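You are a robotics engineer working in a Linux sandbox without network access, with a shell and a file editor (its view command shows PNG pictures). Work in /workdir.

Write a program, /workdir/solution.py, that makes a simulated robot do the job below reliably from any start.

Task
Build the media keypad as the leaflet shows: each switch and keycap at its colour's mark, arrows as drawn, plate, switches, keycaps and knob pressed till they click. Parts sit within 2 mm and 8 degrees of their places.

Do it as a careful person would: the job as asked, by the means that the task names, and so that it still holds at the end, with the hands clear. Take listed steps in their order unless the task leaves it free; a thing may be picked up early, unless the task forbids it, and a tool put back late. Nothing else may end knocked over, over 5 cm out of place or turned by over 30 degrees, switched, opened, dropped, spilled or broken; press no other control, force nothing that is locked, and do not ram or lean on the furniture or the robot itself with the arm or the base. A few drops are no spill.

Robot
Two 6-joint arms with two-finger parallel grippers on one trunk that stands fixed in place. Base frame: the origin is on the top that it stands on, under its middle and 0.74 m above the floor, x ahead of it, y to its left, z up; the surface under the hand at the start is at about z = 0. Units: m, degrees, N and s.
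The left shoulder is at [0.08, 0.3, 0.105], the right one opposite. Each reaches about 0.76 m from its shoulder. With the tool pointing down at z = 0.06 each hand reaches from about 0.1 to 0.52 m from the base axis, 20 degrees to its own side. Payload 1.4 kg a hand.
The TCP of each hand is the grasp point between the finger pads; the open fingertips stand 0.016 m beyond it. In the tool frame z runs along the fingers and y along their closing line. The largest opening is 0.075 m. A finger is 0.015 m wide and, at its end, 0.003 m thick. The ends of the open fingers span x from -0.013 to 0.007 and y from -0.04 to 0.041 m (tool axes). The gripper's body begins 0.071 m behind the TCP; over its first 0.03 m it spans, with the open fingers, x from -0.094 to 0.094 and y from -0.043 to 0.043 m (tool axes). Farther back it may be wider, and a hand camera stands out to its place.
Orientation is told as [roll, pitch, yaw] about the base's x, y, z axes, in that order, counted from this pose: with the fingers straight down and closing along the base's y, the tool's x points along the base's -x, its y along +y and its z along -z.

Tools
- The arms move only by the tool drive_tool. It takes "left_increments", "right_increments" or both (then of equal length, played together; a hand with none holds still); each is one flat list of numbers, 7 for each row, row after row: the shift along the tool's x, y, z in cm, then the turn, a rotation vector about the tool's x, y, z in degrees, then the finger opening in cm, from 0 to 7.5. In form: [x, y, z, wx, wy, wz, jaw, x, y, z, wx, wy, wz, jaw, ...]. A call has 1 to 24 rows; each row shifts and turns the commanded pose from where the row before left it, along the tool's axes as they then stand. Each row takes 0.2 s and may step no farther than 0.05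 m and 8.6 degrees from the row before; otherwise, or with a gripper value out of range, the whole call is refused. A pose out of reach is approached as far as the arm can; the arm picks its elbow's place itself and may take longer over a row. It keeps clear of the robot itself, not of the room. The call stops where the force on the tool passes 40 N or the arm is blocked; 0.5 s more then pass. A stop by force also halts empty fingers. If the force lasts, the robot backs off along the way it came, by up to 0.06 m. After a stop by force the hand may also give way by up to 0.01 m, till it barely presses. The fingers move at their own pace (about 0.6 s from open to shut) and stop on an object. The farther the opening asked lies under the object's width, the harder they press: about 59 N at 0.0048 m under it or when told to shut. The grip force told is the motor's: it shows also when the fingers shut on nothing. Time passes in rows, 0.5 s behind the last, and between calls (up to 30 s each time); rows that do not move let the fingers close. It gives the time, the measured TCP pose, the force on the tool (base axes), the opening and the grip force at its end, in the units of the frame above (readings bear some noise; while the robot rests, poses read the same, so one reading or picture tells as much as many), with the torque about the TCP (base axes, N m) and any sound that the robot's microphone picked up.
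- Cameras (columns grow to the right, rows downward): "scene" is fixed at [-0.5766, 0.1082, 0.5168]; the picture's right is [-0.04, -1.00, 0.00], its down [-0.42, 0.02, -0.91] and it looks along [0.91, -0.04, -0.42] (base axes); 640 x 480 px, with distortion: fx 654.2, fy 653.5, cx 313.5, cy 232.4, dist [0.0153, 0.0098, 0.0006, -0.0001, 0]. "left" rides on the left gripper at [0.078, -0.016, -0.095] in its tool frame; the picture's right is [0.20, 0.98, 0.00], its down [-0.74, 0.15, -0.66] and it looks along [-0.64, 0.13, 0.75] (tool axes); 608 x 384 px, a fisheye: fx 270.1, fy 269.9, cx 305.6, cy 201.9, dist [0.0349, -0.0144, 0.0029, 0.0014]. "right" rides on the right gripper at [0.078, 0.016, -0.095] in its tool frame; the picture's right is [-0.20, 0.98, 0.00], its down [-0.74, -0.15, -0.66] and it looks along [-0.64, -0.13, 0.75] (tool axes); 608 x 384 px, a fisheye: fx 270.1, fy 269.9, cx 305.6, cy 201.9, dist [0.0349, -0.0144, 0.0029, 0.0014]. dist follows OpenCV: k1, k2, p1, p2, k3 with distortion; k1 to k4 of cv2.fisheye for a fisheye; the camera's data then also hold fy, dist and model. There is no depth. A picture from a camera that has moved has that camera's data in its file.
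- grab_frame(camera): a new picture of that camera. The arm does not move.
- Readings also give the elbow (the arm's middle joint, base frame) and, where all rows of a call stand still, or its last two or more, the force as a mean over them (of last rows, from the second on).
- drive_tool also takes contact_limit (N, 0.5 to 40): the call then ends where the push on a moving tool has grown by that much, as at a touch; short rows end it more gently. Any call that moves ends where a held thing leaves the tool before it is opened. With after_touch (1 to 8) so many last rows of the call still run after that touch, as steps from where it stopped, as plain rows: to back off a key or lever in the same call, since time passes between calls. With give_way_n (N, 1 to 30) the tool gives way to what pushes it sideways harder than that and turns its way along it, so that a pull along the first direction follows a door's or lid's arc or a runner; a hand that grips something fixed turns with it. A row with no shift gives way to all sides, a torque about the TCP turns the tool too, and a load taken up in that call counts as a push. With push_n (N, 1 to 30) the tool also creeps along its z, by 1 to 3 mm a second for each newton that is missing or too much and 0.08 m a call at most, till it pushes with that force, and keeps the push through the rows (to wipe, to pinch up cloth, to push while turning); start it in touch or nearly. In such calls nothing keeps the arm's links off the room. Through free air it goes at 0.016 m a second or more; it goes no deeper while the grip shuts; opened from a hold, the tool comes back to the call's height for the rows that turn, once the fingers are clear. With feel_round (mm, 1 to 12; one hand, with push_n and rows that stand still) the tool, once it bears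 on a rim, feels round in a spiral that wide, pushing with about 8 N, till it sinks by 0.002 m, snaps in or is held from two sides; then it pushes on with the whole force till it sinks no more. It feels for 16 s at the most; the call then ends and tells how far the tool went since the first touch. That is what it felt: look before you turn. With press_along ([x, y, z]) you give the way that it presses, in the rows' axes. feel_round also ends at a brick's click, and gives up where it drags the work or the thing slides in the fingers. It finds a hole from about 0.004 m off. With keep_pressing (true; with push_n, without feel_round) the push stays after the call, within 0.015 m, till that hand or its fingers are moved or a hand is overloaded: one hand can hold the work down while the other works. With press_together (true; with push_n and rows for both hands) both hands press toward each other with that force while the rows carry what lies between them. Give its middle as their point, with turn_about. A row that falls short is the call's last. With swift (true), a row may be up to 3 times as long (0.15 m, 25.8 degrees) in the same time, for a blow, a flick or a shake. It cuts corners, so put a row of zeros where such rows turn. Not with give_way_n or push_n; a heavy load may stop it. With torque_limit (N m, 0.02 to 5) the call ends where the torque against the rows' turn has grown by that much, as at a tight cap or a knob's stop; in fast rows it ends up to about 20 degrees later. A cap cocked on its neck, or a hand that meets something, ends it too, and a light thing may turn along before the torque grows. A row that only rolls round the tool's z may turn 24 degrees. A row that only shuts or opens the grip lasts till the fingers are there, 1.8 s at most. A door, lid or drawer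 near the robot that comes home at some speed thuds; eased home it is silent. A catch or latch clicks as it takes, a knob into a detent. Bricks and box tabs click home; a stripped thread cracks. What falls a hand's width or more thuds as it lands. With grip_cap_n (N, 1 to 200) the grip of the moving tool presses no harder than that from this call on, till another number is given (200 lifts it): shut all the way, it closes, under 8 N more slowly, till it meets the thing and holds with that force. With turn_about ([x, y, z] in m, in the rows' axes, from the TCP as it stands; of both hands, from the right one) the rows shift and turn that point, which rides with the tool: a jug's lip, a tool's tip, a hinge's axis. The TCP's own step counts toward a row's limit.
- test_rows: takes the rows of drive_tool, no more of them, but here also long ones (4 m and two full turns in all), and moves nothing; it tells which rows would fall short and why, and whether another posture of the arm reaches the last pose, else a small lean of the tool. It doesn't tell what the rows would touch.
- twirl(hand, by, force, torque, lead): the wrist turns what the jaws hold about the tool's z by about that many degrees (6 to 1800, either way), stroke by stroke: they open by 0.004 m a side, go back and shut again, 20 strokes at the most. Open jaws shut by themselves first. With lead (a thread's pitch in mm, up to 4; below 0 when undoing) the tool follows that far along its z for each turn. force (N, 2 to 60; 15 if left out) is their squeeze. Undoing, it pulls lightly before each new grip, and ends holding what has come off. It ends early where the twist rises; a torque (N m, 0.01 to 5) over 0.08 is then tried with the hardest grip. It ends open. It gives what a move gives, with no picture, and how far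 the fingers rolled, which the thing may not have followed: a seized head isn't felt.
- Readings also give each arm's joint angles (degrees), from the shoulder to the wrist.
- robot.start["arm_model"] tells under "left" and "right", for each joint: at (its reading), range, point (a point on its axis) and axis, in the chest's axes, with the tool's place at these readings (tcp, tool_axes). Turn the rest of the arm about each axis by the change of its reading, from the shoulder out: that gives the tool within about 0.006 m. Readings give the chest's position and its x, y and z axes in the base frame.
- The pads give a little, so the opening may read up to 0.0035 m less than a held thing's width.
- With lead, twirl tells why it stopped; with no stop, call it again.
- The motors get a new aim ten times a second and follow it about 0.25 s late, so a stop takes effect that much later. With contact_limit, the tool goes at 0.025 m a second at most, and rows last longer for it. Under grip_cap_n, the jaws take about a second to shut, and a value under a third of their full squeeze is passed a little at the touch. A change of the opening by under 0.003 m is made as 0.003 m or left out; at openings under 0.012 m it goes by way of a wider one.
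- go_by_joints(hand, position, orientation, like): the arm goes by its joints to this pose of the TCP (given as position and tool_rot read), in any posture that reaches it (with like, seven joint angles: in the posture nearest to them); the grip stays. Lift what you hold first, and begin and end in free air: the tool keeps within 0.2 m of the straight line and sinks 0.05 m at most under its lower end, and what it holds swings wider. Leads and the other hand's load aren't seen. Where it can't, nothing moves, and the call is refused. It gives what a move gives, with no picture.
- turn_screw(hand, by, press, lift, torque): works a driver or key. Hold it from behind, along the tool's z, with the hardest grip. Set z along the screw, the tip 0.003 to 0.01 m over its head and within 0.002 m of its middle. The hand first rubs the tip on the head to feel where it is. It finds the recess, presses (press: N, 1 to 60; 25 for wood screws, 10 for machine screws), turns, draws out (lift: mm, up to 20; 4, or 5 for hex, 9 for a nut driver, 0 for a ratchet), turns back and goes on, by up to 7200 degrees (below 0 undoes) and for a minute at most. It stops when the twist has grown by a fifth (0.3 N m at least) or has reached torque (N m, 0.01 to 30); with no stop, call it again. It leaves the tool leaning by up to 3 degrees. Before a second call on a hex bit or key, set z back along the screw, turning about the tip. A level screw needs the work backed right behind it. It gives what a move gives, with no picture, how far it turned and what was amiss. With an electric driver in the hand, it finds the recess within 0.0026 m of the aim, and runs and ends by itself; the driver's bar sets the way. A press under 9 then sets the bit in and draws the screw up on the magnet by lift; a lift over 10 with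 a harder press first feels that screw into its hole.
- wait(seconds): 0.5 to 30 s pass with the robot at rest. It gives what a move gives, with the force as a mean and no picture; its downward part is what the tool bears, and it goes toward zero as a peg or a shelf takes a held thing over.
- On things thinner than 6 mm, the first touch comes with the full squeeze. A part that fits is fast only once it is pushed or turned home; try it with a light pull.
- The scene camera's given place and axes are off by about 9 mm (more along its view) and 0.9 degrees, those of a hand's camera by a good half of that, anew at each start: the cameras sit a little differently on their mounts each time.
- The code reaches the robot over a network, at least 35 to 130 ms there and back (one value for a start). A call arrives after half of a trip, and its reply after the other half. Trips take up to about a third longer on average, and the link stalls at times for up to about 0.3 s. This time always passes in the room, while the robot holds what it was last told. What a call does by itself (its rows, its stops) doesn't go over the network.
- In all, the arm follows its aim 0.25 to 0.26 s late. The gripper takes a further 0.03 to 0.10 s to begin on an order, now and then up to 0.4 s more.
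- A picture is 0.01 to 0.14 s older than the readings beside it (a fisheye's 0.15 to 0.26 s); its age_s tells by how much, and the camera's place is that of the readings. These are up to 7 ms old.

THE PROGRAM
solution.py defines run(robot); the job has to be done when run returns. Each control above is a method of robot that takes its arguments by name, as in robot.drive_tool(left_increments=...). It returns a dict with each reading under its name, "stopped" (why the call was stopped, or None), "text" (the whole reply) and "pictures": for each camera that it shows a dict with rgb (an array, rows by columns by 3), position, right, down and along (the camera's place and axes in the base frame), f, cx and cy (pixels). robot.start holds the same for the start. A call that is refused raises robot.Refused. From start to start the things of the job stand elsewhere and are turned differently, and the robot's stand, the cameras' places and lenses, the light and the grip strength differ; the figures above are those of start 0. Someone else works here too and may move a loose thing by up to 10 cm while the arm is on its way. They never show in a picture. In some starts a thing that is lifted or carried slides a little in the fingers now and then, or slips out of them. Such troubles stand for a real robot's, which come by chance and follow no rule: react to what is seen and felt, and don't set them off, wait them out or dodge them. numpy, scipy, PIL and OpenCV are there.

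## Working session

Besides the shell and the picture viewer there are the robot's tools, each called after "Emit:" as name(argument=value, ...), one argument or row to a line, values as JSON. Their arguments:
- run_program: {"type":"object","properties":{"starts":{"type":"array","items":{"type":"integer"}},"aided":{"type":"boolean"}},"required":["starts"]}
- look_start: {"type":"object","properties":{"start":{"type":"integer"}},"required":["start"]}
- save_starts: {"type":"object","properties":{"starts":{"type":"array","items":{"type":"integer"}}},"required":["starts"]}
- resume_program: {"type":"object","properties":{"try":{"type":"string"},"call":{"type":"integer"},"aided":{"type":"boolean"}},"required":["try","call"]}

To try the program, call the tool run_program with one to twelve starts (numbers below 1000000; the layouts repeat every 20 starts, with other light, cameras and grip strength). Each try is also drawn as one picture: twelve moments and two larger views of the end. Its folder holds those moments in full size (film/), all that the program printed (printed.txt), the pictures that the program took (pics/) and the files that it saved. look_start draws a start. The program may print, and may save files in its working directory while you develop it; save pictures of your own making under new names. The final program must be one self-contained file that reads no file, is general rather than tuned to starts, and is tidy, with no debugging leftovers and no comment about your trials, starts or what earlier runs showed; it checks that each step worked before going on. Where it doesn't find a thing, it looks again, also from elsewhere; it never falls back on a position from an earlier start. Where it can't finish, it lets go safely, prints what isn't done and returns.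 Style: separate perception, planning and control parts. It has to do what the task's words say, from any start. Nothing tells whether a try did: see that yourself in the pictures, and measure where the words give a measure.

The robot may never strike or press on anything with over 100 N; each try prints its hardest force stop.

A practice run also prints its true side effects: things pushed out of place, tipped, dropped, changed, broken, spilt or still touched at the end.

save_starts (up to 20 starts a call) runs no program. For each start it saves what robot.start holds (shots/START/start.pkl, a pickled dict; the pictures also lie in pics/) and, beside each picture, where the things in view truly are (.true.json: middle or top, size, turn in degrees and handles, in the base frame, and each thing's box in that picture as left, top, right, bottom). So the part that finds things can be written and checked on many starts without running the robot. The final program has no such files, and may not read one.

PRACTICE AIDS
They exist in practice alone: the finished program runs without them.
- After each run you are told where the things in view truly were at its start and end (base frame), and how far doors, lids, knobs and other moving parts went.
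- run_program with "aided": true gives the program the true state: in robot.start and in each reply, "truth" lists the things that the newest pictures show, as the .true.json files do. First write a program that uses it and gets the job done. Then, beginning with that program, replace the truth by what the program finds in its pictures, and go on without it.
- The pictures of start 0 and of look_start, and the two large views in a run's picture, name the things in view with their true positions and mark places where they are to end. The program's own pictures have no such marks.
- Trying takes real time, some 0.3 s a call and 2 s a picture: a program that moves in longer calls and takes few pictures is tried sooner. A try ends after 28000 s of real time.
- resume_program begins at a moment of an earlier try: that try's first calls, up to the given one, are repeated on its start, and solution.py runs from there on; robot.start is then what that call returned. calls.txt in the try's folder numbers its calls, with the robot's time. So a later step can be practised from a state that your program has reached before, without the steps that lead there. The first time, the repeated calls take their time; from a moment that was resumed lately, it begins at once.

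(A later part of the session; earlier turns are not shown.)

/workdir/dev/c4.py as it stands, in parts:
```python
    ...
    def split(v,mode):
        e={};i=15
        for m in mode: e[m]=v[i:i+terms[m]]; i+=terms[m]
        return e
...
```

```bash
cd /workdir; cat dev/hooks.py | head -120; sed -n 300,335p src/e_sight.py; ls runs/025_start139 shots | head -60
```

```text
import pickle as _pk, time as _time
np.set_printoptions(suppress=True,linewidth=200,precision=2)
TRUTH={}
class Recorder:
    def __init__(s,robot):
        s.robot=robot; s.start=robot.start; s.Refused=robot.Refused; s.log=[('start',{},s.strip(robot.start))]; s.now=0
        s.offline=getattr(robot,'offline',False) is True
        s.out=None if s.offline else open('notes.txt','w')
        TRUTH.update({t['name']:t for t in robot.start.get('truth') or []})
    def strip(s,d):
        d=dict(d)
        if d.get('pictures'): d['pictures']={c:{**p,'rgb':cv2.imencode('.png',p['rgb'])[1]} for c,p in d['pictures'].items()}
        return d
    def __getattr__(s,name):
        def call(**kw):
            try: d=getattr(s.robot,name)(**kw)
            except s.Refused as e:
                s.log.append((name,kw,{'refused':str(e)})); note('REFUSED',name,str(e)[:200]); raise
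            s.log.append((name,kw,d if s.offline else s.strip(d))); s.now=d.get('time',s.now); return d
        return call
    def save(s):
        if not s.offline: _pk.dump(s.log,open('rec.pkl','wb')); s.out.close()
REC=[None]; QUIET=[0]
def note(*a):
    r=REC[0]
    if r and len(r.log)<=QUIET[0]: return
    print('[%d %.0f]'%(len(r.log)-1,r.now) if r else '',*[round(float(x),2) if isinstance(x,(float,np.floating)) else x for x in a],file=r.out if r else None,flush=True)
SEEN=set()
def note_reply(arm,d):
    extra=[l for l in d['text'].split('\n') if l.strip() and not l.startswith(('time','left_','right_','chest','left joints','right joints','truth','No picture'))]
    extra=[l for l in extra if not('so far' in l and (l in SEEN or SEEN.add(l)))]
    if extra or d['stopped']: note('TEXT',d['stopped'],' | '.join(extra)[:400])
def note_picture(arm,d):
    TRUTH.update({t['name']:t for t in d.get('truth') or []})
def run(robot):
    import traceback
    REC[0]=r=Recorder(robot); t0=_time.process_time()
    try: main(r)
    except Exception:
        if r.offline: raise
        print(traceback.format_exc()[-1500:])
    finally: r.save(); print('cpu',round(_time.process_time()-t0),'calls',len(r.log))
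FITS=[]
def note_fit(hand,view,part,fit,m,rarity=0):
    r=REC[0]
    if r and r.offline: FITS.append((len(r.log)-1,part.name,view,fit,m))
    note('   fit',part.name,'len %.0f sup %.2f like %.2f m %.1f'%(fit.length,fit.support,getattr(fit,"likeness",0),m),"r%.2f"%rarity if rarity else "")
JOB=[None]; GUESSES=[]
def tr(n):
    t=TRUTH.get(n); return t and '%s yaw %d tilt %d'%(np.round(np.array(t['centre'])*1000),t['yaw'],t.get('tilt',0))
def yaw_of(f): return np.degrees(np.arctan2(f[1,0],f[0,0]))
def note_found(part): note('FOUND',part.name,part.pose[:3,3].round(1),'yaw %.0f tilt %.0f'%(yaw_of(part.pose),tilt(part.pose)),'| true',tr(part.name))
def note_guesses(look,blob,results):
    r=REC[0]
    if r and r.offline: GUESSES.append((len(r.log)-1,look,blob,results))
    note('   guess',blob and '%s %s a%.0f d%.0f'%(blob.tone,blob.at(8)[:2].round(),blob.area,blob.distance),*['%s %.2f s%.2f y%.0f t%.0f;'%(p.name.split()[-1],f,ft.support,yaw_of(look.camera@ft.pose),tilt(look.camera@ft.pose)) for f,p,ft in results[:4]])
def tw(t): return np.r_[t[:3],t[3:]/DEG].round(1)
def note_held(leg,part): note('HELD',part.name,leg.arm.opening,tw(twist_between(inverse(leg.grasp),part.frame)))
def note_try(job,leg,part,offset,entered): note('TRY',part.name,offset.round(1),entered,tw(twist_between(leg.seat,inverse(job.keypad.pose)@part.pose)),'F',leg.arm.force)
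def note_seated(part,seen,miss): note('SEATED',part.name,seen,tw(miss),tr(part.name))
ARROWS=[]
def note_arrow(part,distance,facing,scores):
    ARROWS.append((part.name,distance,facing,scores)); note('   arrow',part.name,'d%.0f f%.2f'%(distance,facing),np.round(scores,2))
def note_leaflet(l,best): note('LEAFLET',l.frame is not None and (l.frame[:2,3].round(),round(yaw_of(l.frame)),'centre',apply(l.frame,(96,0,0))[:2].round()),best,'| true',tr('leaflet'))
        self.frame = shift(*places[0, :2]) @ turn(Z, places[0, 2])
        note_leaflet(self, scores.max())

    def hides(self, eye, rays):
        if self.frame is None:
            return np.zeros(rays.shape[:-1], bool)
        depth = self.solid.depth(apply(inverse(self.frame), eye), rays.reshape(-1, 3) @ self.frame[:3, :3])
        return np.isfinite(depth).reshape(rays.shape[:-1])

    def intrusion(self, points):
        """How far points reach into the leaflet, or into the unknown room behind it; negative outside."""
        if self.frame is None:
            return np.full(points.shape[:-1], -np.inf)
        x, y, z = np.moveaxis(apply(inverse(self.frame), points), -1, 0)
        return np.maximum(np.min([x - self.LEAN * z, self.HALF + 10 - np.abs(y), self.HEIGHT - z], axis=0), x - self.DEPTH)


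class Sight:
    """Takes pictures and keeps the belief, the map and the list of unexplained blobs up to date."""

    def __init__(self, belief, hands, parts, scene):
        self.belief, self.hands, self.parts = belief, hands, parts
        self.keypad, self.mounted = parts[0], {}
        self.ground, self.sightings = Ground(), []
        self.leaflet = Leaflet()
        self.leaflet.gather(SceneView(scene), True, lambda: (camera_pose(scene), 0.9))
        self.table_points = [np.zeros(2), *(hand.chain.foot[:2] for hand in hands)]

    def known(self):
        return [part for part in self.parts if part.frame is not None]

    def held_by(self, hand):
        return next((part for part in self.parts if part.holder is hand), None)

    def seat(self, part):
        """A part's place in the keypad. The plate, once it is on, tells where the windows are."""
runs/025_start139:
calls.txt
film
film.png
notes.txt
pics
printed.txt
rec.pkl
solution.py

shots:
0
1
10
11
12
13
14
15
16
17
18
19
2
3
4
5
6
7
8
9
```

View /workdir/runs/025_start139/film.png

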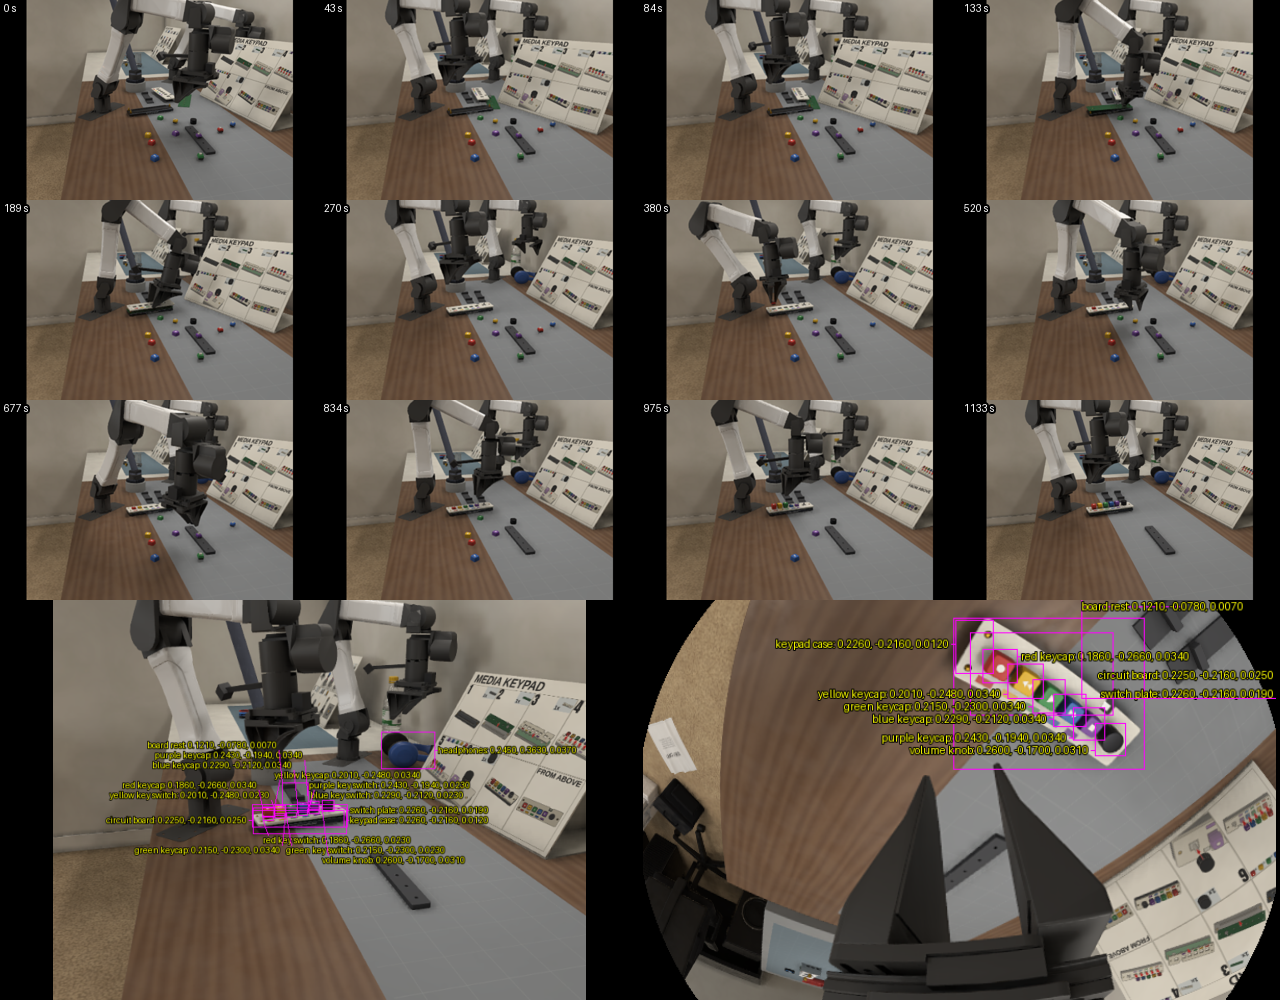

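```bash
cd /workdir; python - <<'E'
import pickle,glob,json,numpy as np
for run in sorted(glob.glob('runs/02[0-5]_*')):
    try: log=pickle.load(open(run+'/rec.pkl','rb'))
    except Exception as e: print(run,e); continue
    seq=[]
    for k,(n,kw,d) in enumerate(log):
        for t in d.get('truth') or []:
            if t['name']=='leaflet':
                v=(round(t['centre'][0]*1000),round(t['centre'][1]*1000),round(t['centre'][2]*1000),round(t['yaw']))
                if not seq or max(abs(a-b) for a,b in zip(seq[-1][2],v))>2: seq.append((k,round(d.get('time',0)),v))
    print(run[5:],int(run.split('start')[1])%20,seq)
E
grep -l leaflet shots/*/pics/*.true.json | head -40
```

```text
020_start48 8 [(30, 55, (571, -77, 133, -88))]
020_start53 13 []
020_start56 16 [(199, 0, (580, -45, 133, -146))]
020_start60 0 [(69, 107, (591, -59, 133, -141))]
020_start61 1 []
020_start65 5 [(31, 52, (617, -113, 133, -92))]
020_start67 7 [(0, 0, (600, 315, 133, -84))]
020_start69 9 [(34, 56, (494, -121, 133, -131))]
020_start70 10 [(70, 109, (529, -1, 133, -100))]
020_start71 11 [(72, 105, (630, -30, 133, -130))]
020_start72 12 [(15, 25, (507, -11, 133, -132))]
020_start73 13 []
021_start65 5 [(31, 52, (617, -113, 133, -92))]
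021_start72 12 [(15, 25, (507, -11, 133, -132))]
022_start48 8 [(30, 53, (571, -77, 133, -88))]
022_start62 2 [(14, 23, (578, -22, 133, -127))]
022_start63 3 [(244, 320, (583, -57, 133, -132))]
022_start64 4 [(0, 0, (626, 204, 133, -88))]
022_start65 5 [(31, 51, (617, -113, 133, -92))]
022_start66 6 [(161, 210, (539, -77, 133, -134))]
022_start67 7 [(0, 0, (600, 315, 133, -84))]
022_start72 12 [(15, 25, (507, -11, 133, -132))]
022_start74 14 [(10, 17, (531, 134, 133, -80))]
022_start75 15 [(300, 377, (582, 51, 133, -40))]
022_start77 17 [(0, 0, (579, 194, 133, -93))]
022_start85 5 [(31, 52, (617, -113, 133, -92))]
023_start105 5 [(31, 53, (617, -113, 133, -92))]
023_start80 0 [(148, 204, (591, -59, 133, -141))]
023_start81 1 []
023_start82 2 [(14, 24, (578, -22, 133, -127))]
023_start87 7 [(0, 0, (600, 315, 133, -84))]
023_start89 9 [(182, 236, (494, -121, 133, -131))]
023_start90 10 [(65, 106, (529, -1, 133, -100))]
023_start91 11 [(72, 111, (630, -30, 133, -130))]
023_start93 13 []
023_start96 16 []
023_start98 18 [(0, 0, (611, 258, 133, -90))]
023_start99 19 [(4, 8, (534, 33, 133, -35)), (5, 9, (530, 29, 133, -34)), (66, 116, (484, 77, 133, -40))]
024_start100 0 [(149, 199, (591, -59, 133, -141))]
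024_start101 1 [(361, 462, (536, -110, 133, -130))]
024_start102 2 [(69, 105, (578, -22, 133, -127))]
024_start103 3 [(458, 606, (583, -57, 133, -132))]
024_start109 9 [(70, 0, (494, -121, 133, -131))]
024_start113 13 []
024_start116 16 [(764, 0, (580, -45, 133, -146))]
024_start117 17 [(0, 0, (579, 194, 133, -93))]
024_start119 19 [(4, 6, (533, 33, 133, -35)), (5, 8, (528, 29, 133, -33)), (839, 923, (523, 14, 133, -29))]
024_start125 5 [(31, 54, (617, -113, 133, -92))]
024_start89 9 [(162, 218, (494, -121, 133, -131))]
024_start96 16 []
025_start103 3 [(213, 294, (583, -57, 133, -132))]
025_start120 0 [(142, 200, (591, -59, 133, -141))]
025_start122 2 [(68, 108, (578, -22, 133, -127))]
025_start126 6 [(204, 263, (539, -77, 133, -134))]
025_start127 7 [(0, 0, (600, 315, 133, -84))]
025_start128 8 [(30, 52, (571, -77, 133, -88))]
025_start130 10 [(68, 115, (529, -1, 133, -100))]
025_start131 11 [(65, 97, (630, -30, 133, -130))]
025_start132 12 [(0, 0, (507, -11, 133, -132))]
025_start134 14 [(5, 9, (530, 133, 133, -80))]
025_start135 15 [(326, 411, (582, 51, 133, -40))]
025_start139 19 [(4, 8, (533, 33, 133, -35)), (5, 9, (528, 29, 133, -33)), (32, 55, (493, -29, 133, -16)), (73, 113, (503, -3, 133, -23)), (158, 215, (507, 35, 133, -29)), (161, 220, (535, 66, 133, -37)), (178, 250, (544, 71, 133, -40)), (182, 257, (550, 63, 133, -39))]
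shots/13/pics/000_left.true.json
shots/13/pics/000_right.true.json
shots/13/pics/000_scene.true.json
shots/17/pics/000_left.true.json
shots/17/pics/000_right.true.json
shots/17/pics/000_scene.true.json
shots/18/pics/000_left.true.json
shots/18/pics/000_right.true.json
shots/18/pics/000_scene.true.json
shots/4/pics/000_left.true.json
shots/4/pics/000_right.true.json
shots/4/pics/000_scene.true.json
shots/7/pics/000_left.true.json
shots/7/pics/000_right.true.json
shots/7/pics/000_scene.true.json
```

```bash
cd /workdir; for r in 023_start99 024_start119 025_start139; do echo $r; head -30 runs/$r/notes.txt | grep -v "fit \|guess" | cut -c1-200; cd dev; python raw.py $r left 0 12 | cut -c1-200; cd ..; done; ls shots/19/pics runs/025_start139/pics | head -30; cat dev/raw.py
```

```text
023_start99
[2 2] FOUND yellow keycap [ 328.2 -389.8    2. ] yaw -75 tilt 1 | true [ 333. -394.    6.] yaw -74 tilt 0
[2 2] FOUND purple keycap [ 397.7 -338.5    0.5] yaw 72 tilt 1 | true [ 401. -339.    6.] yaw 164 tilt 0
[3 4] LEAFLET (array([474., -45.]), 55, 'centre', array([529.,  34.])) 9.14 | true None
[3 4] route right [  0. -20. 115.  82.  90.   0.] costs [2.86]
[5 9] route left [  0. -20. 113.  86.  90. -75.] costs [3.35]
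[11 19] route left [ 20. -10. 102.  79.  90.   0.] costs [4.6]
[16 28] route left [ 40. -20. 113.  86.  90. 100.] costs [4.12]
[20 34] route left [ 70.   0.  95.  84.  90. -40.] costs [2.]
[25 43] route left [  0. -20. 115.  82.  90.   0.] costs [3.51]
[26 48] TEXT None the left forearm leant on something, up to 6 N
[29 50] LEAFLET (array([471., -44.]), 54, 'centre', array([527.,  34.])) 9.69 | true None
[29 50] route right [  0.   0.  95.  84.  90. -75.] costs [2.15]
[33 56]    arrow yellow keycap d260 f0.98 [0.98 0.44 0.97 0.42]
[33 56] route right [20. 20. 75. 76. 90.  0.] costs [2.03]
[37 61] FOUND yellow key switch [ 361.1 -259.4    2.9] yaw 10 tilt 1 | true [ 360. -262.    9.] yaw 98 tilt 0
[37 61] route right [ 40.   0.  95.  84.  90. 100.] costs [2.92]
[41 68] route right [ 70.   0.  95.  84.  90. -40.] costs [2.41]
[46 78] FOUND switch plate [148.8 -29.9  14.6] yaw -48 tilt 1 | true [157. -35.  16.] yaw -50 tilt 0
[46 78] route right [  0. -20. 115.  82.  90.   0.] costs [2.]
[50 85] FOUND keypad case [ 222.9 -213.1    0.1] yaw 53 tilt 0 | true [ 227. -217.   12.] yaw 52 tilt 0
[50 85] LEAFLET (array([472., -38.]), 54, 'centre', array([529.,  39.])) 22.23 | true None
1 -1 q [12.1 23.7 77.4 80.8 89.8 12.2] lead [-0.1 -0.5 -0.8  0.5 -0.  -0.2] tip [375.9 221.8 104.3] F [-2.2, 0.1, -1.8] w 75.0 cl [103.5]
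2 -1 q [12.  22.7 77.4 82.3 89.9 12.1] lead [-0.1 -0.9 -0.   0.6 -0.3 -0.2] tip [369.6 223.9 111.1] F [0.9, -0.4, -1.4] w 75.0 cl [99.4]
5 5 q [12.  24.  66.5 84.2 89.9 12.1] lead [-0.   0.8 -1.   3.8 -0.3 -0. ] tip [402.4 216.8 145.5] F [-3.1, 1.3, -2.9] w 75.0 cl [99.9]
6 24 q [  0.1 -20.9 114.   85.8  89.  -70.7] lead [-0.   0.  -0.2  0.3  0.6 -0.1] tip [223.5 339.6 141.5] F [-1.1, -0.8, -2.3] w 75.0 cl [65.7]
7 1 q [  0.2 -19.9 113.1  86.2  90.1 -74.9] lead [-0.3  0.4 -0.5  0.1  0.2 -0.4] tip [229.3 343.7 143.6] F [-0.9, -1.6, -0.9] w 75.0 cl [71.2]
8 -1 q [  0.4 -20.  113.2  85.9  90.  -74.8] lead [ 0.  -0.3  0.2  0.   0.2  0.2] tip [230.2 342.9 143.5] F [-0.3, 0.3, 1.3] w 75.0 cl [71.5]
9 1 q [  0.4 -20.  113.2  85.9  90.1 -74.8] lead [ 0.  -0.3  0.2  0.   0.2  0.2] tip [230.1 343.  143.5] F [1.9, -0.5, 0.9] w 75.0 cl [71.5]
11 5 q [  0.4 -18.  102.7  87.5  90.1 -74.5] lead [ 0.1  0.4 -0.8  0.5  0.2 -0. ] tip [259.7 342.7 183.2] F [0.7, -0.1, 0.0] w 75.0 cl [98.7]
12 24 q [23.9 -9.9 97.8 75.  83.1 -5.7] lead [-0.2  0.4  0.5  0.1  0.4  0.3] tip [280.5 183.4 177.1] F [-1.1, -0.2, 0.7] w 75.0 cl [75.7]
024_start119
[3 3] LEAFLET (array([490.,  -6.]), 54, 'centre', array([546.,  72.])) 8.06 | true None
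[3 3] route right [  0. -20. 115.  82.  90.   0.] costs [2.8]
[5 8] route left [  0. -20. 113.  86.  90. -75.] costs [5.61]
[10 16] route left [ 20. -10. 102.  79.  90.   0.] costs [5.08]
[14 21] route left [ 40.   0.  95.  84.  90. 100.] costs [2.75]
[18 27] route left [ 70.   0.  95.  84.  90. -40.] costs [2.09]
[23 36] FOUND circuit board [260.6 -45.1   2.2] yaw 122 tilt 6 | true [274. -24.  10.] yaw 118 tilt 0
[23 36] FOUND switch plate [157.8 -45.6  21.8] yaw -32 tilt 1 | true [171. -21.  16.] yaw -36 tilt 0
[23 36] route left [  0. -20. 115.  82.  90.   0.] costs [2.03]
[27 44] LEAFLET (array([296., 326.]), 3, 'centre', array([392., 331.])) 7.85 | true None
[27 44] route right [  0.   0.  95.  84.  90. -75.] costs [2.49]
[31 50] route right [20.   2.  91.2 77.8 90.   0. ] costs [2.27]
[35 56] route right [ 40.   0.  95.  84.  90. 100.] costs [2.02]
[39 62] route right [ 70.   0.  95.  84.  90. -40.] costs [2.52]
[44 70] route right [  0. -20. 115.  82.  90.   0.] costs [2.7]
1 -1 q [11.9 23.1 76.6 81.2 89.8 12.1] lead [ 0.2 -0.8 -0.6  0.5  0.2  0. ] tip [377.5 222.4 110.7] F [1.8, 0.2, -1.3] w 75.0 cl [102.9]
2 -1 q [12.  21.9 76.5 82.4 89.8 12.2] lead [ 0.  -0.7  0.1  0.8 -0.  -0.2] tip [372.5 223.1 118.3] F [3.3, -0.7, 0.4] w 75.0 cl [99.9]
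5 5 q [12.  23.4 65.4 84.3 90.  12.2] lead [ 0.   0.9 -1.2  3.7 -0.2 -0.2] tip [405.3 216.8 153.2] F [-2.8, 0.3, -1.8] w 75.0 cl [100.]
6 21 q [  0.1 -20.  113.4  85.9  90.  -74.7] lead [-0.3  0.6  0.   0.3  0.2 -0.6] tip [228.9 343.6 142.6] F [0.3, -0.8, 0.4] w 75.0 cl [70.7]
7 -1 q [  0.4 -20.  113.4  85.8  90.  -74.7] lead [ 0.  -0.3  0.2 -0.1  0.3  0.1] tip [229.8 342.7 142.5] F [1.2, 0.1, 1.4] w 75.0 cl [71.1]
8 1 q [  0.4 -20.  113.4  85.8  90.  -74.7] lead [ 0.  -0.3  0.2 -0.1  0.3  0.1] tip [229.7 342.8 142.5] F [1.4, -1.0, 1.5] w 75.0 cl [71.]
10 5 q [  0.4 -18.4 103.4  87.4  90.1 -74.6] lead [ 0.1  0.7 -1.2  0.6  0.1  0.1] tip [257.9 342.9 181.6] F [-0.8, 0.0, -1.2] w 75.0 cl [97.4]
11 14 q [ 19.9 -10.  101.7  79.1  89.9  -0.2] lead [ 0.3  0.3  0.4  0.2 -0.1  0.5] tip [263.9 226.  158. ] F [0.0, 1.3, -0.8] w 75.0 cl [60.8]
12 -1 q [ 19.9  -9.9 101.6  79.3  89.9  -0.2] lead [ 0.1  0.2 -0.2  0.1  0.1  0.2] tip [263.5 226.3 158. ] F [-0.1, 1.0, 0.0] w 75.0 cl [60.5]
025_start139
[2 2] FOUND yellow keycap [ 330.3 -391.9    1.6] yaw -78 tilt 1 | true [ 333. -394.    6.] yaw -74 tilt 0
[2 2] FOUND purple keycap [ 400.5 -340.2    0.7] yaw 70 tilt 2 | true [ 401. -339.    6.] yaw 164 tilt 0
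[3 4] LEAFLET (array([480.,   5.]), 52, 'centre', array([539.,  81.])) 7.29 | true None
[3 4] route right [  0. -20. 115.  82.  90.   0.] costs [2.83]
[5 9] route left [  0. -20. 113.  86.  90. -75.] costs [7.97]
[10 18] route left [ 20. -10. 102.  79.  90.   0.] costs [2.12]
[14 24] route left [ 40.   0.  95.  84.  90. 100.] costs [3.22]
[18 30] route left [ 70.   0.  95.  84.  90. -40.] costs [2.5]
[23 38] FOUND switch plate [146.  -61.9  22.9] yaw -44 tilt 3 | true [159. -32.  16.] yaw -48 tilt 0
[23 38] route left [  0. -20. 115.  82.  90.   0.] costs [2.28]
[27 45] LEAFLET (array([474.,  -6.]), 50, 'centre', array([536.,  67.])) 8.27 | true None
[27 45] route right [  0.   0.  95.  84.  90. -75.] costs [2.38]
[31 52] route right [20. 20. 75. 76. 90.  0.] costs [2.53]
[35 57] FOUND yellow key switch [ 359.9 -258.     0.9] yaw 6 tilt 1 | true [ 360. -262.    9.] yaw 98 tilt 0
[35 57] route right [ 40.   0.  95.  84.  90. 100.] costs [2.01]
[39 64] route right [ 70.   0.  95.  84.  90. -40.] costs [2.23]
[44 73] route right [  0. -20. 115.  82.  90.   0.] costs [2.]
[48 79] FOUND keypad case [ 219.9 -220.5    0. ] yaw 54 tilt 0 | true [ 227. -217.   12.] yaw 52 tilt 0
[48 79] FOUND circuit board [231.3 -71.6  -0.4] yaw 129 tilt 2 | true [242. -71.  10.] yaw 126 tilt 0
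[48 79] LEAFLET (array([ 443., -240.]), 34, 'centre', array([ 523., -187.])) 25.2 | true [493. -29. 133.] yaw -16 tilt 0
1 -1 q [12.2 23.  77.5 80.7 89.8 12.2] lead [ 0.1 -0.9 -0.3  0.   0.2  0.1] tip [375.7 221.4 107.5] F [0.5, 0.7, -1.4] w 75.0 cl [103.8]
2 -1 q [12.2 21.9 77.5 81.8 89.8 12.3] lead [ 0.  -1.   0.2  0.6 -0.  -0.1] tip [370.8 222.4 114.6] F [2.2, -0.1, -0.2] w 75.0 cl [100.8]
5 5 q [12.2 23.3 66.3 84.3 90.  12.3] lead [ 0.   0.7 -0.8  3.7 -0.2 -0.1] tip [402.1 216.2 150. ] F [0.0, 0.3, -0.9] w 75.0 cl [100.]
6 21 q [  0.1 -20.4 113.1  86.1  90.  -74.9] lead [ 0.1  0.4  0.3  0.2  0.3 -0.4] tip [229.1 343.6 144.8] F [-0.1, 0.2, 1.2] w 75.0 cl [71.3]
7 -1 q [  0.3 -20.3 113.1  86.1  90.  -74.5] lead [ 0.1  0.1  0.1  0.1  0.2 -0.1] tip [229.1 343.2 144.8] F [0.0, 1.8, 1.2] w 75.0 cl [71.2]
8 1 q [  0.3 -20.3 113.1  86.1  90.  -74.5] lead [ 0.1  0.1  0.1  0.   0.2 -0.1] tip [229.  343.2 144.8] F [-0.3, 0.3, 0.0] w 75.0 cl [71.2]
10 5 q [  0.5 -17.7 102.1  87.5  90.1 -74.3] lead [-0.  -0.2 -0.3  0.5  0.2 -0.2] tip [262.  342.5 185.1] F [-0.7, -0.1, -2.0] w 75.0 cl [100.4]
11 17 q [ 20.1  -9.9 102.   79.1  89.8   0.1] lead [-0.3  0.2 -0.4  0.2  0.4  0.2] tip [262.5 225.  156.2] F [-2.0, 1.0, -2.7] w 75.0 cl [60.4]
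12 -1 q [ 20.2  -9.9 102.   79.   89.9   0.3] lead [ 0.1 -0.1  0.  -0.   0.2  0. ] tip [262.9 224.6 156.2] F [-1.6, -0.4, -0.4] w 75.0 cl [60.7]
runs/025_start139/pics:
000_left.json
000_left.png
000_right.json
000_right.png
000_scene.json
000_scene.png
011_left.json
011_left.png
017_left.json
017_left.png
022_left.json
022_left.png
028_left.json
028_left.png
033_left.json
033_left.png
038_right.json
038_right.png
043_right.json
043_right.png
048_right.json
048_right.png
054_right.json
054_right.png
059_right.json
059_right.png
066_right.json
066_right.png
069_right.json
"""raw readings: python raw.py RUN side k0 k1"""
import sys
from lead import *
run,s,k0,k1=sys.argv[1],sys.argv[2],int(sys.argv[3]),int(sys.argv[4])
L=pickle.load(open(f'/workdir/runs/{run}/rec.pkl','rb')); a=leads(run)[s]; ch=Chain(s)
np.set_printoptions(precision=1,suppress=True,linewidth=200)
for r in a[(a[:,0]>=k0)&(a[:,0]<=k1)]:
    d=L[int(r[0])][2]; t=ch.tool(r[2:8]); c,ra=hand_balls(d[s+'_grip_width']*1000,ch.sign)
    print(int(r[0]),int(r[1]),'q',r[2:8],'lead',r[8:],'tip',apply(t,TIP),'F',d[s+'_contact_force'],'w',round(d[s+'_grip_width']*1000,1),'cl',ch.clearance(r[None,2:8],c,ra))
```

View /workdir/shots/19/pics/000_scene.png

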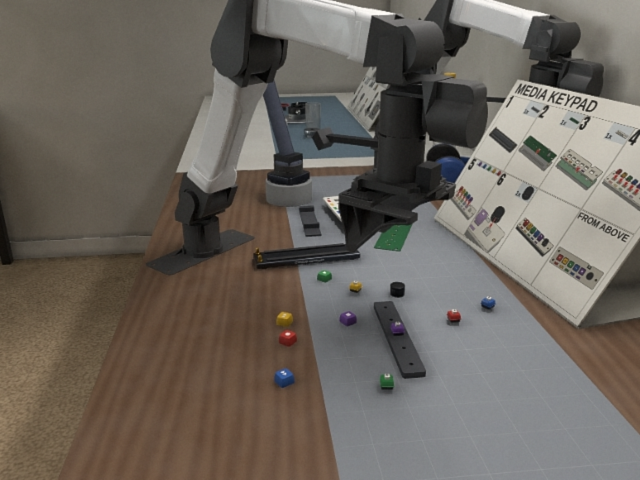

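View /workdir/shots/19/pics/000_left.png

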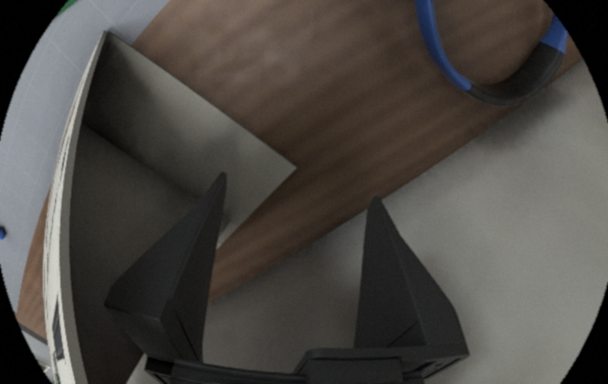

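```bash
cd /workdir; cat dev/lead.py; cat dev/load.py; cat dev/again.py; sed -n 1,286p src/d_belief.py | grep -n "def \|^class "; grep -n "def hand_probes" -A22 src/*.py; grep -n "def hand_balls" -A14 src/*.py
```

```text
"""aim - reading per joint over a run, from the recorded calls alone: python lead.py RUN [step]"""
import sys,pickle,numpy as np
from load import source
N={}; exec(source()+open('hooks.py').read().split('class Recorder')[0],N); globals().update(N)
def leads(run):
    L=pickle.load(open(f'/workdir/runs/{run}/rec.pkl','rb')); out={'left':[],'right':[]}
    cmd={s:read_pose(L[0][2],s) for s in out}
    for k,(name,kw,d) in enumerate(L[1:],1):
        if 'refused' in d: continue
        for s in out:
            ch=Chain(s)
            if name=='go_by_joints' and kw['hand']==s: cmd[s]=tool_pose(np.array(kw['position'])*1000,kw['orientation']); n=-1
            elif name=='drive_tool' and s+'_increments' in kw:
                rows=np.reshape(kw[s+'_increments'],(-1,7)); n=len(rows)
                for r in rows: cmd[s]=cmd[s]@pose(r[:3]*10,spin(r[3:6]*DEG))
                if d['stopped'] or 'out of reach' in d['text']: cmd[s]=read_pose(d,s); n=-2
            else: continue
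            q=read_joints(d,s,ch); out[s].append(np.r_[k,n,q,ch.joints(cmd[s])-q])
    return {s:np.array(v) for s,v in out.items()}
if __name__=='__main__':
    step=int(sys.argv[2]) if len(sys.argv)>2 else 20
    for s,a in leads(sys.argv[1]).items():
        print(s)
        for i in range(0,len(a),step): b=a[i:i+step]; print(int(b[0,0]),'sync' if (b[:,1]<0).any() else '    ',np.median(b[:,2:8],0).round(),np.median(b[:,8:],0))
import glob,sys
def source(upto='z'):
    return ''.join(open(f).read() for f in sorted(glob.glob('/workdir/src/*.py')) if f.split('/')[-1][0]<=upto)
"""replays a recorded run offline: again(run, upto, current=False, quiet=0) -> namespace"""
import pickle,sys,os,cv2,numpy as np
class Stop(BaseException): pass
class Replay:
    offline=True
    class Refused(Exception): pass
    def __init__(s,run,upto=None):
        s.L=pickle.load(open(f'/workdir/runs/{run}/rec.pkl','rb')); s.k=0; s.upto=upto or len(s.L)-1; s.start=s.get(0)
    def get(s,k):
        d=dict(s.L[k][2])
        if d.get('pictures'): d['pictures']={c:{**p,'rgb':cv2.imdecode(p['rgb'],-1)} for c,p in d['pictures'].items()}
        return d
    def __getattr__(s,name):
        def call(**kw):
            s.k+=1
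            if s.k>s.upto: raise Stop()
            if s.L[s.k][0]!=name: print('DIVERGED at',s.k,name,s.L[s.k][0]); raise Stop()
            if 'refused' in s.L[s.k][2]: raise s.Refused(s.L[s.k][2]['refused'])
            return s.get(s.k)
        return call
def again(run,upto=None,current=False,quiet=10**9,patch=None):
    N={'__name__':'x'}; src=open('/workdir/solution.py' if current else f'/workdir/runs/{run}/solution.py').read()
    if patch: src=patch(src)
    open('/tmp/again_src.py','w').write(src)
    exec(compile(src,'/tmp/again_src.py','exec'),N); exec(open('/workdir/dev/dbg.py').read(),N); N['QUIET'][0]=quiet
    try: N['run'](Replay(run,upto))
    except Stop: pass
    return N
def sheet(N,picks,half=(150,100),s=2,cols=3,out='/workdir/v/a.png',dots=True):
    ims=[]
    for k,pat in picks:
        F=[f for f in N['FITS'] if f[0]==k]; mine=[f for f in F if pat in f[1]]
        if not mine: print('no fit',k,pat); continue
        v=mine[0][2]; u,w=v.project(N['apply'](mine[0][3].pose,[0,0,8])).astype(int).clip(0,(607,383))
        im=N['show'](v,[f[3] for f in (F if dots=='all' else mine)] if dots else [],s,(u-half[0],w-half[1],u+half[0],w+half[1])); cv2.putText(im,f'{k} {mine[0][1]} {mine[0][3].support:.2f}',(3,14),0,.5,(0,255,255),1); ims.append(im)
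    N['tile'](ims,out,cols)
if __name__=='__main__':
    picks=eval(sys.argv[2]); N=again(sys.argv[1],max(k for k,_ in picks)); sheet(N,picks,**eval('dict(%s)'%(sys.argv[3] if len(sys.argv)>3 else '')))
6:def tool_pose(position, angles):
10:def read_pose(reply, side):
14:def read_joints(reply, side, chain):
22:class Belief:
25:    def __init__(self):
29:    def join(self, member, covariance):
36:    def blank(self):
39:    def loosen(self, block, covariance):
42:    def replace(self, block, jacobian, covariance):
49:    def doubt(self, jacobian):
52:    def learn(self, jacobian, information, gradient):
62:class Hand:
74:    def __init__(self, belief, side, start):
90:    def _anchor(self):
96:    def correct(self, change):
101:    def read(self, reply):
115:    def _foot_error(self, errors):
118:    def _true_joints(self, joints, errors):
121:    def _true_pose(self, joints, errors):
127:    def pose(self):
131:    def camera(self):
134:    def tools_at(self, joints):
138:    def joints_for(self, tools):
143:    def joints_near(self, tool, point, free=(0, 1, 2, 3, 4, 5)):
152:    def jacobian(self):
160:    def doubt(self):
164:    def riding(self, frame, block):
172:def relative(base, other):
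179:class Part:
182:    def __init__(self, belief, design):
196:    def correct(self, change):
201:    def pose(self):
204:    def contour(self):
209:    def located(self):
216:    def alternatives(self):
231:    def strays(self, frame):
235:    def put(self, frame, covariance):
239:    def _retell(self, change):
244:    def vote(self, scores):
251:    def reverse(self):
255:    def pass_to(self, hand, covariance):
262:    def grip(self, hand, grasp):
274:    def loosen(self, shifts, turns):
277:    def forget(self):
280:    def take_on(self, part, frame):
src/b_shapes.py:88:def hand_probes(opening):
src/b_shapes.py-89-    """Points on the outside of the fingers, the gripper's body, the camera and the wrist."""
src/b_shapes.py-90-    heights = (-78.4, -53.9, -11.7, 2.6, TIP_Z)
src/b_shapes.py-91-    sections = [(7, 25, -86, 12), (7, 25, -66, 8), (7, 7.5, -29, 4), (7, 5, -16, 2), (7, 2.8, -3.9, 2.8)]
src/b_shapes.py-92-    finger = [(7, 0, TIP_Z), (-3.9, 0, TIP_Z), (-16, 0, 2.6)]
src/b_shapes.py-93-    for z in (TIP_Z, 9, 2.6, -4.5, -12, -25, -40, -54, -71):
src/b_shapes.py-94-        corners = np.array([np.interp(z, heights, values) for values in zip(*sections)])
src/b_shapes.py-95-        finger += [(*point, z) for point in np.linspace(corners[:2], corners[2:], 4)]
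src/b_shapes.py-96-    finger = np.array(finger) + opening / 2 * Y
src/b_shapes.py-97-    boxes = (((-94, 10), range(-45, 46, 15), (-71, -101)), ((-110,), range(-45, 46, 15), (-103,)),
src/b_shapes.py-98-             ((63, 97), (-33, 0, 33), (-83, -117)), ((-80, -8), (-36, 36), (-140, -210)))
src/b_shapes.py-99-    return np.vstack([finger, finger * (1, -1, 1), *(list(itertools.product(*box)) for box in boxes)])
src/b_shapes.py-100-
src/b_shapes.py-101-
src/b_shapes.py-102-def hand_balls(opening, sign):
src/b_shapes.py-103-    """Centres and radii of the balls that the robot keeps clear of itself."""
src/b_shapes.py-104-    finger = np.array([(0, 0, 8, 11), (-10, -1, -31, 26), (-13, 8, -65, 29), (-78, 10, -63, 24)]) + (0, opening / 2, 0, 0)
src/b_shapes.py-105-    balls = np.vstack([finger, finger * (1, -1, 1, 1), (-43, 0, -119, 32), (-48, 0, -180, 43), (84, sign * 19, -115, 20)])
src/b_shapes.py-106-    return balls[:, :3], balls[:, 3]
src/b_shapes.py-107-
src/b_shapes.py-108-
src/b_shapes.py-109-@dataclass
src/b_shapes.py-110-class Design:
src/b_shapes.py:102:def hand_balls(opening, sign):
src/b_shapes.py-103-    """Centres and radii of the balls that the robot keeps clear of itself."""
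src/b_shapes.py-104-    finger = np.array([(0, 0, 8, 11), (-10, -1, -31, 26), (-13, 8, -65, 29), (-78, 10, -63, 24)]) + (0, opening / 2, 0, 0)
src/b_shapes.py-105-    balls = np.vstack([finger, finger * (1, -1, 1, 1), (-43, 0, -119, 32), (-48, 0, -180, 43), (84, sign * 19, -115, 20)])
src/b_shapes.py-106-    return balls[:, :3], balls[:, 3]
src/b_shapes.py-107-
src/b_shapes.py-108-
src/b_shapes.py-109-@dataclass
src/b_shapes.py-110-class Design:
src/b_shapes.py-111-    """What the leaflet tells of a part, and how it is handled."""
src/b_shapes.py-112-
src/b_shapes.py-113-    name: str
src/b_shapes.py-114-    solids: list
src/b_shapes.py-115-    tone: str               # the colour by which it is spotted
src/b_shapes.py-116-    seat: tuple = ()        # its origin in the keypad
```

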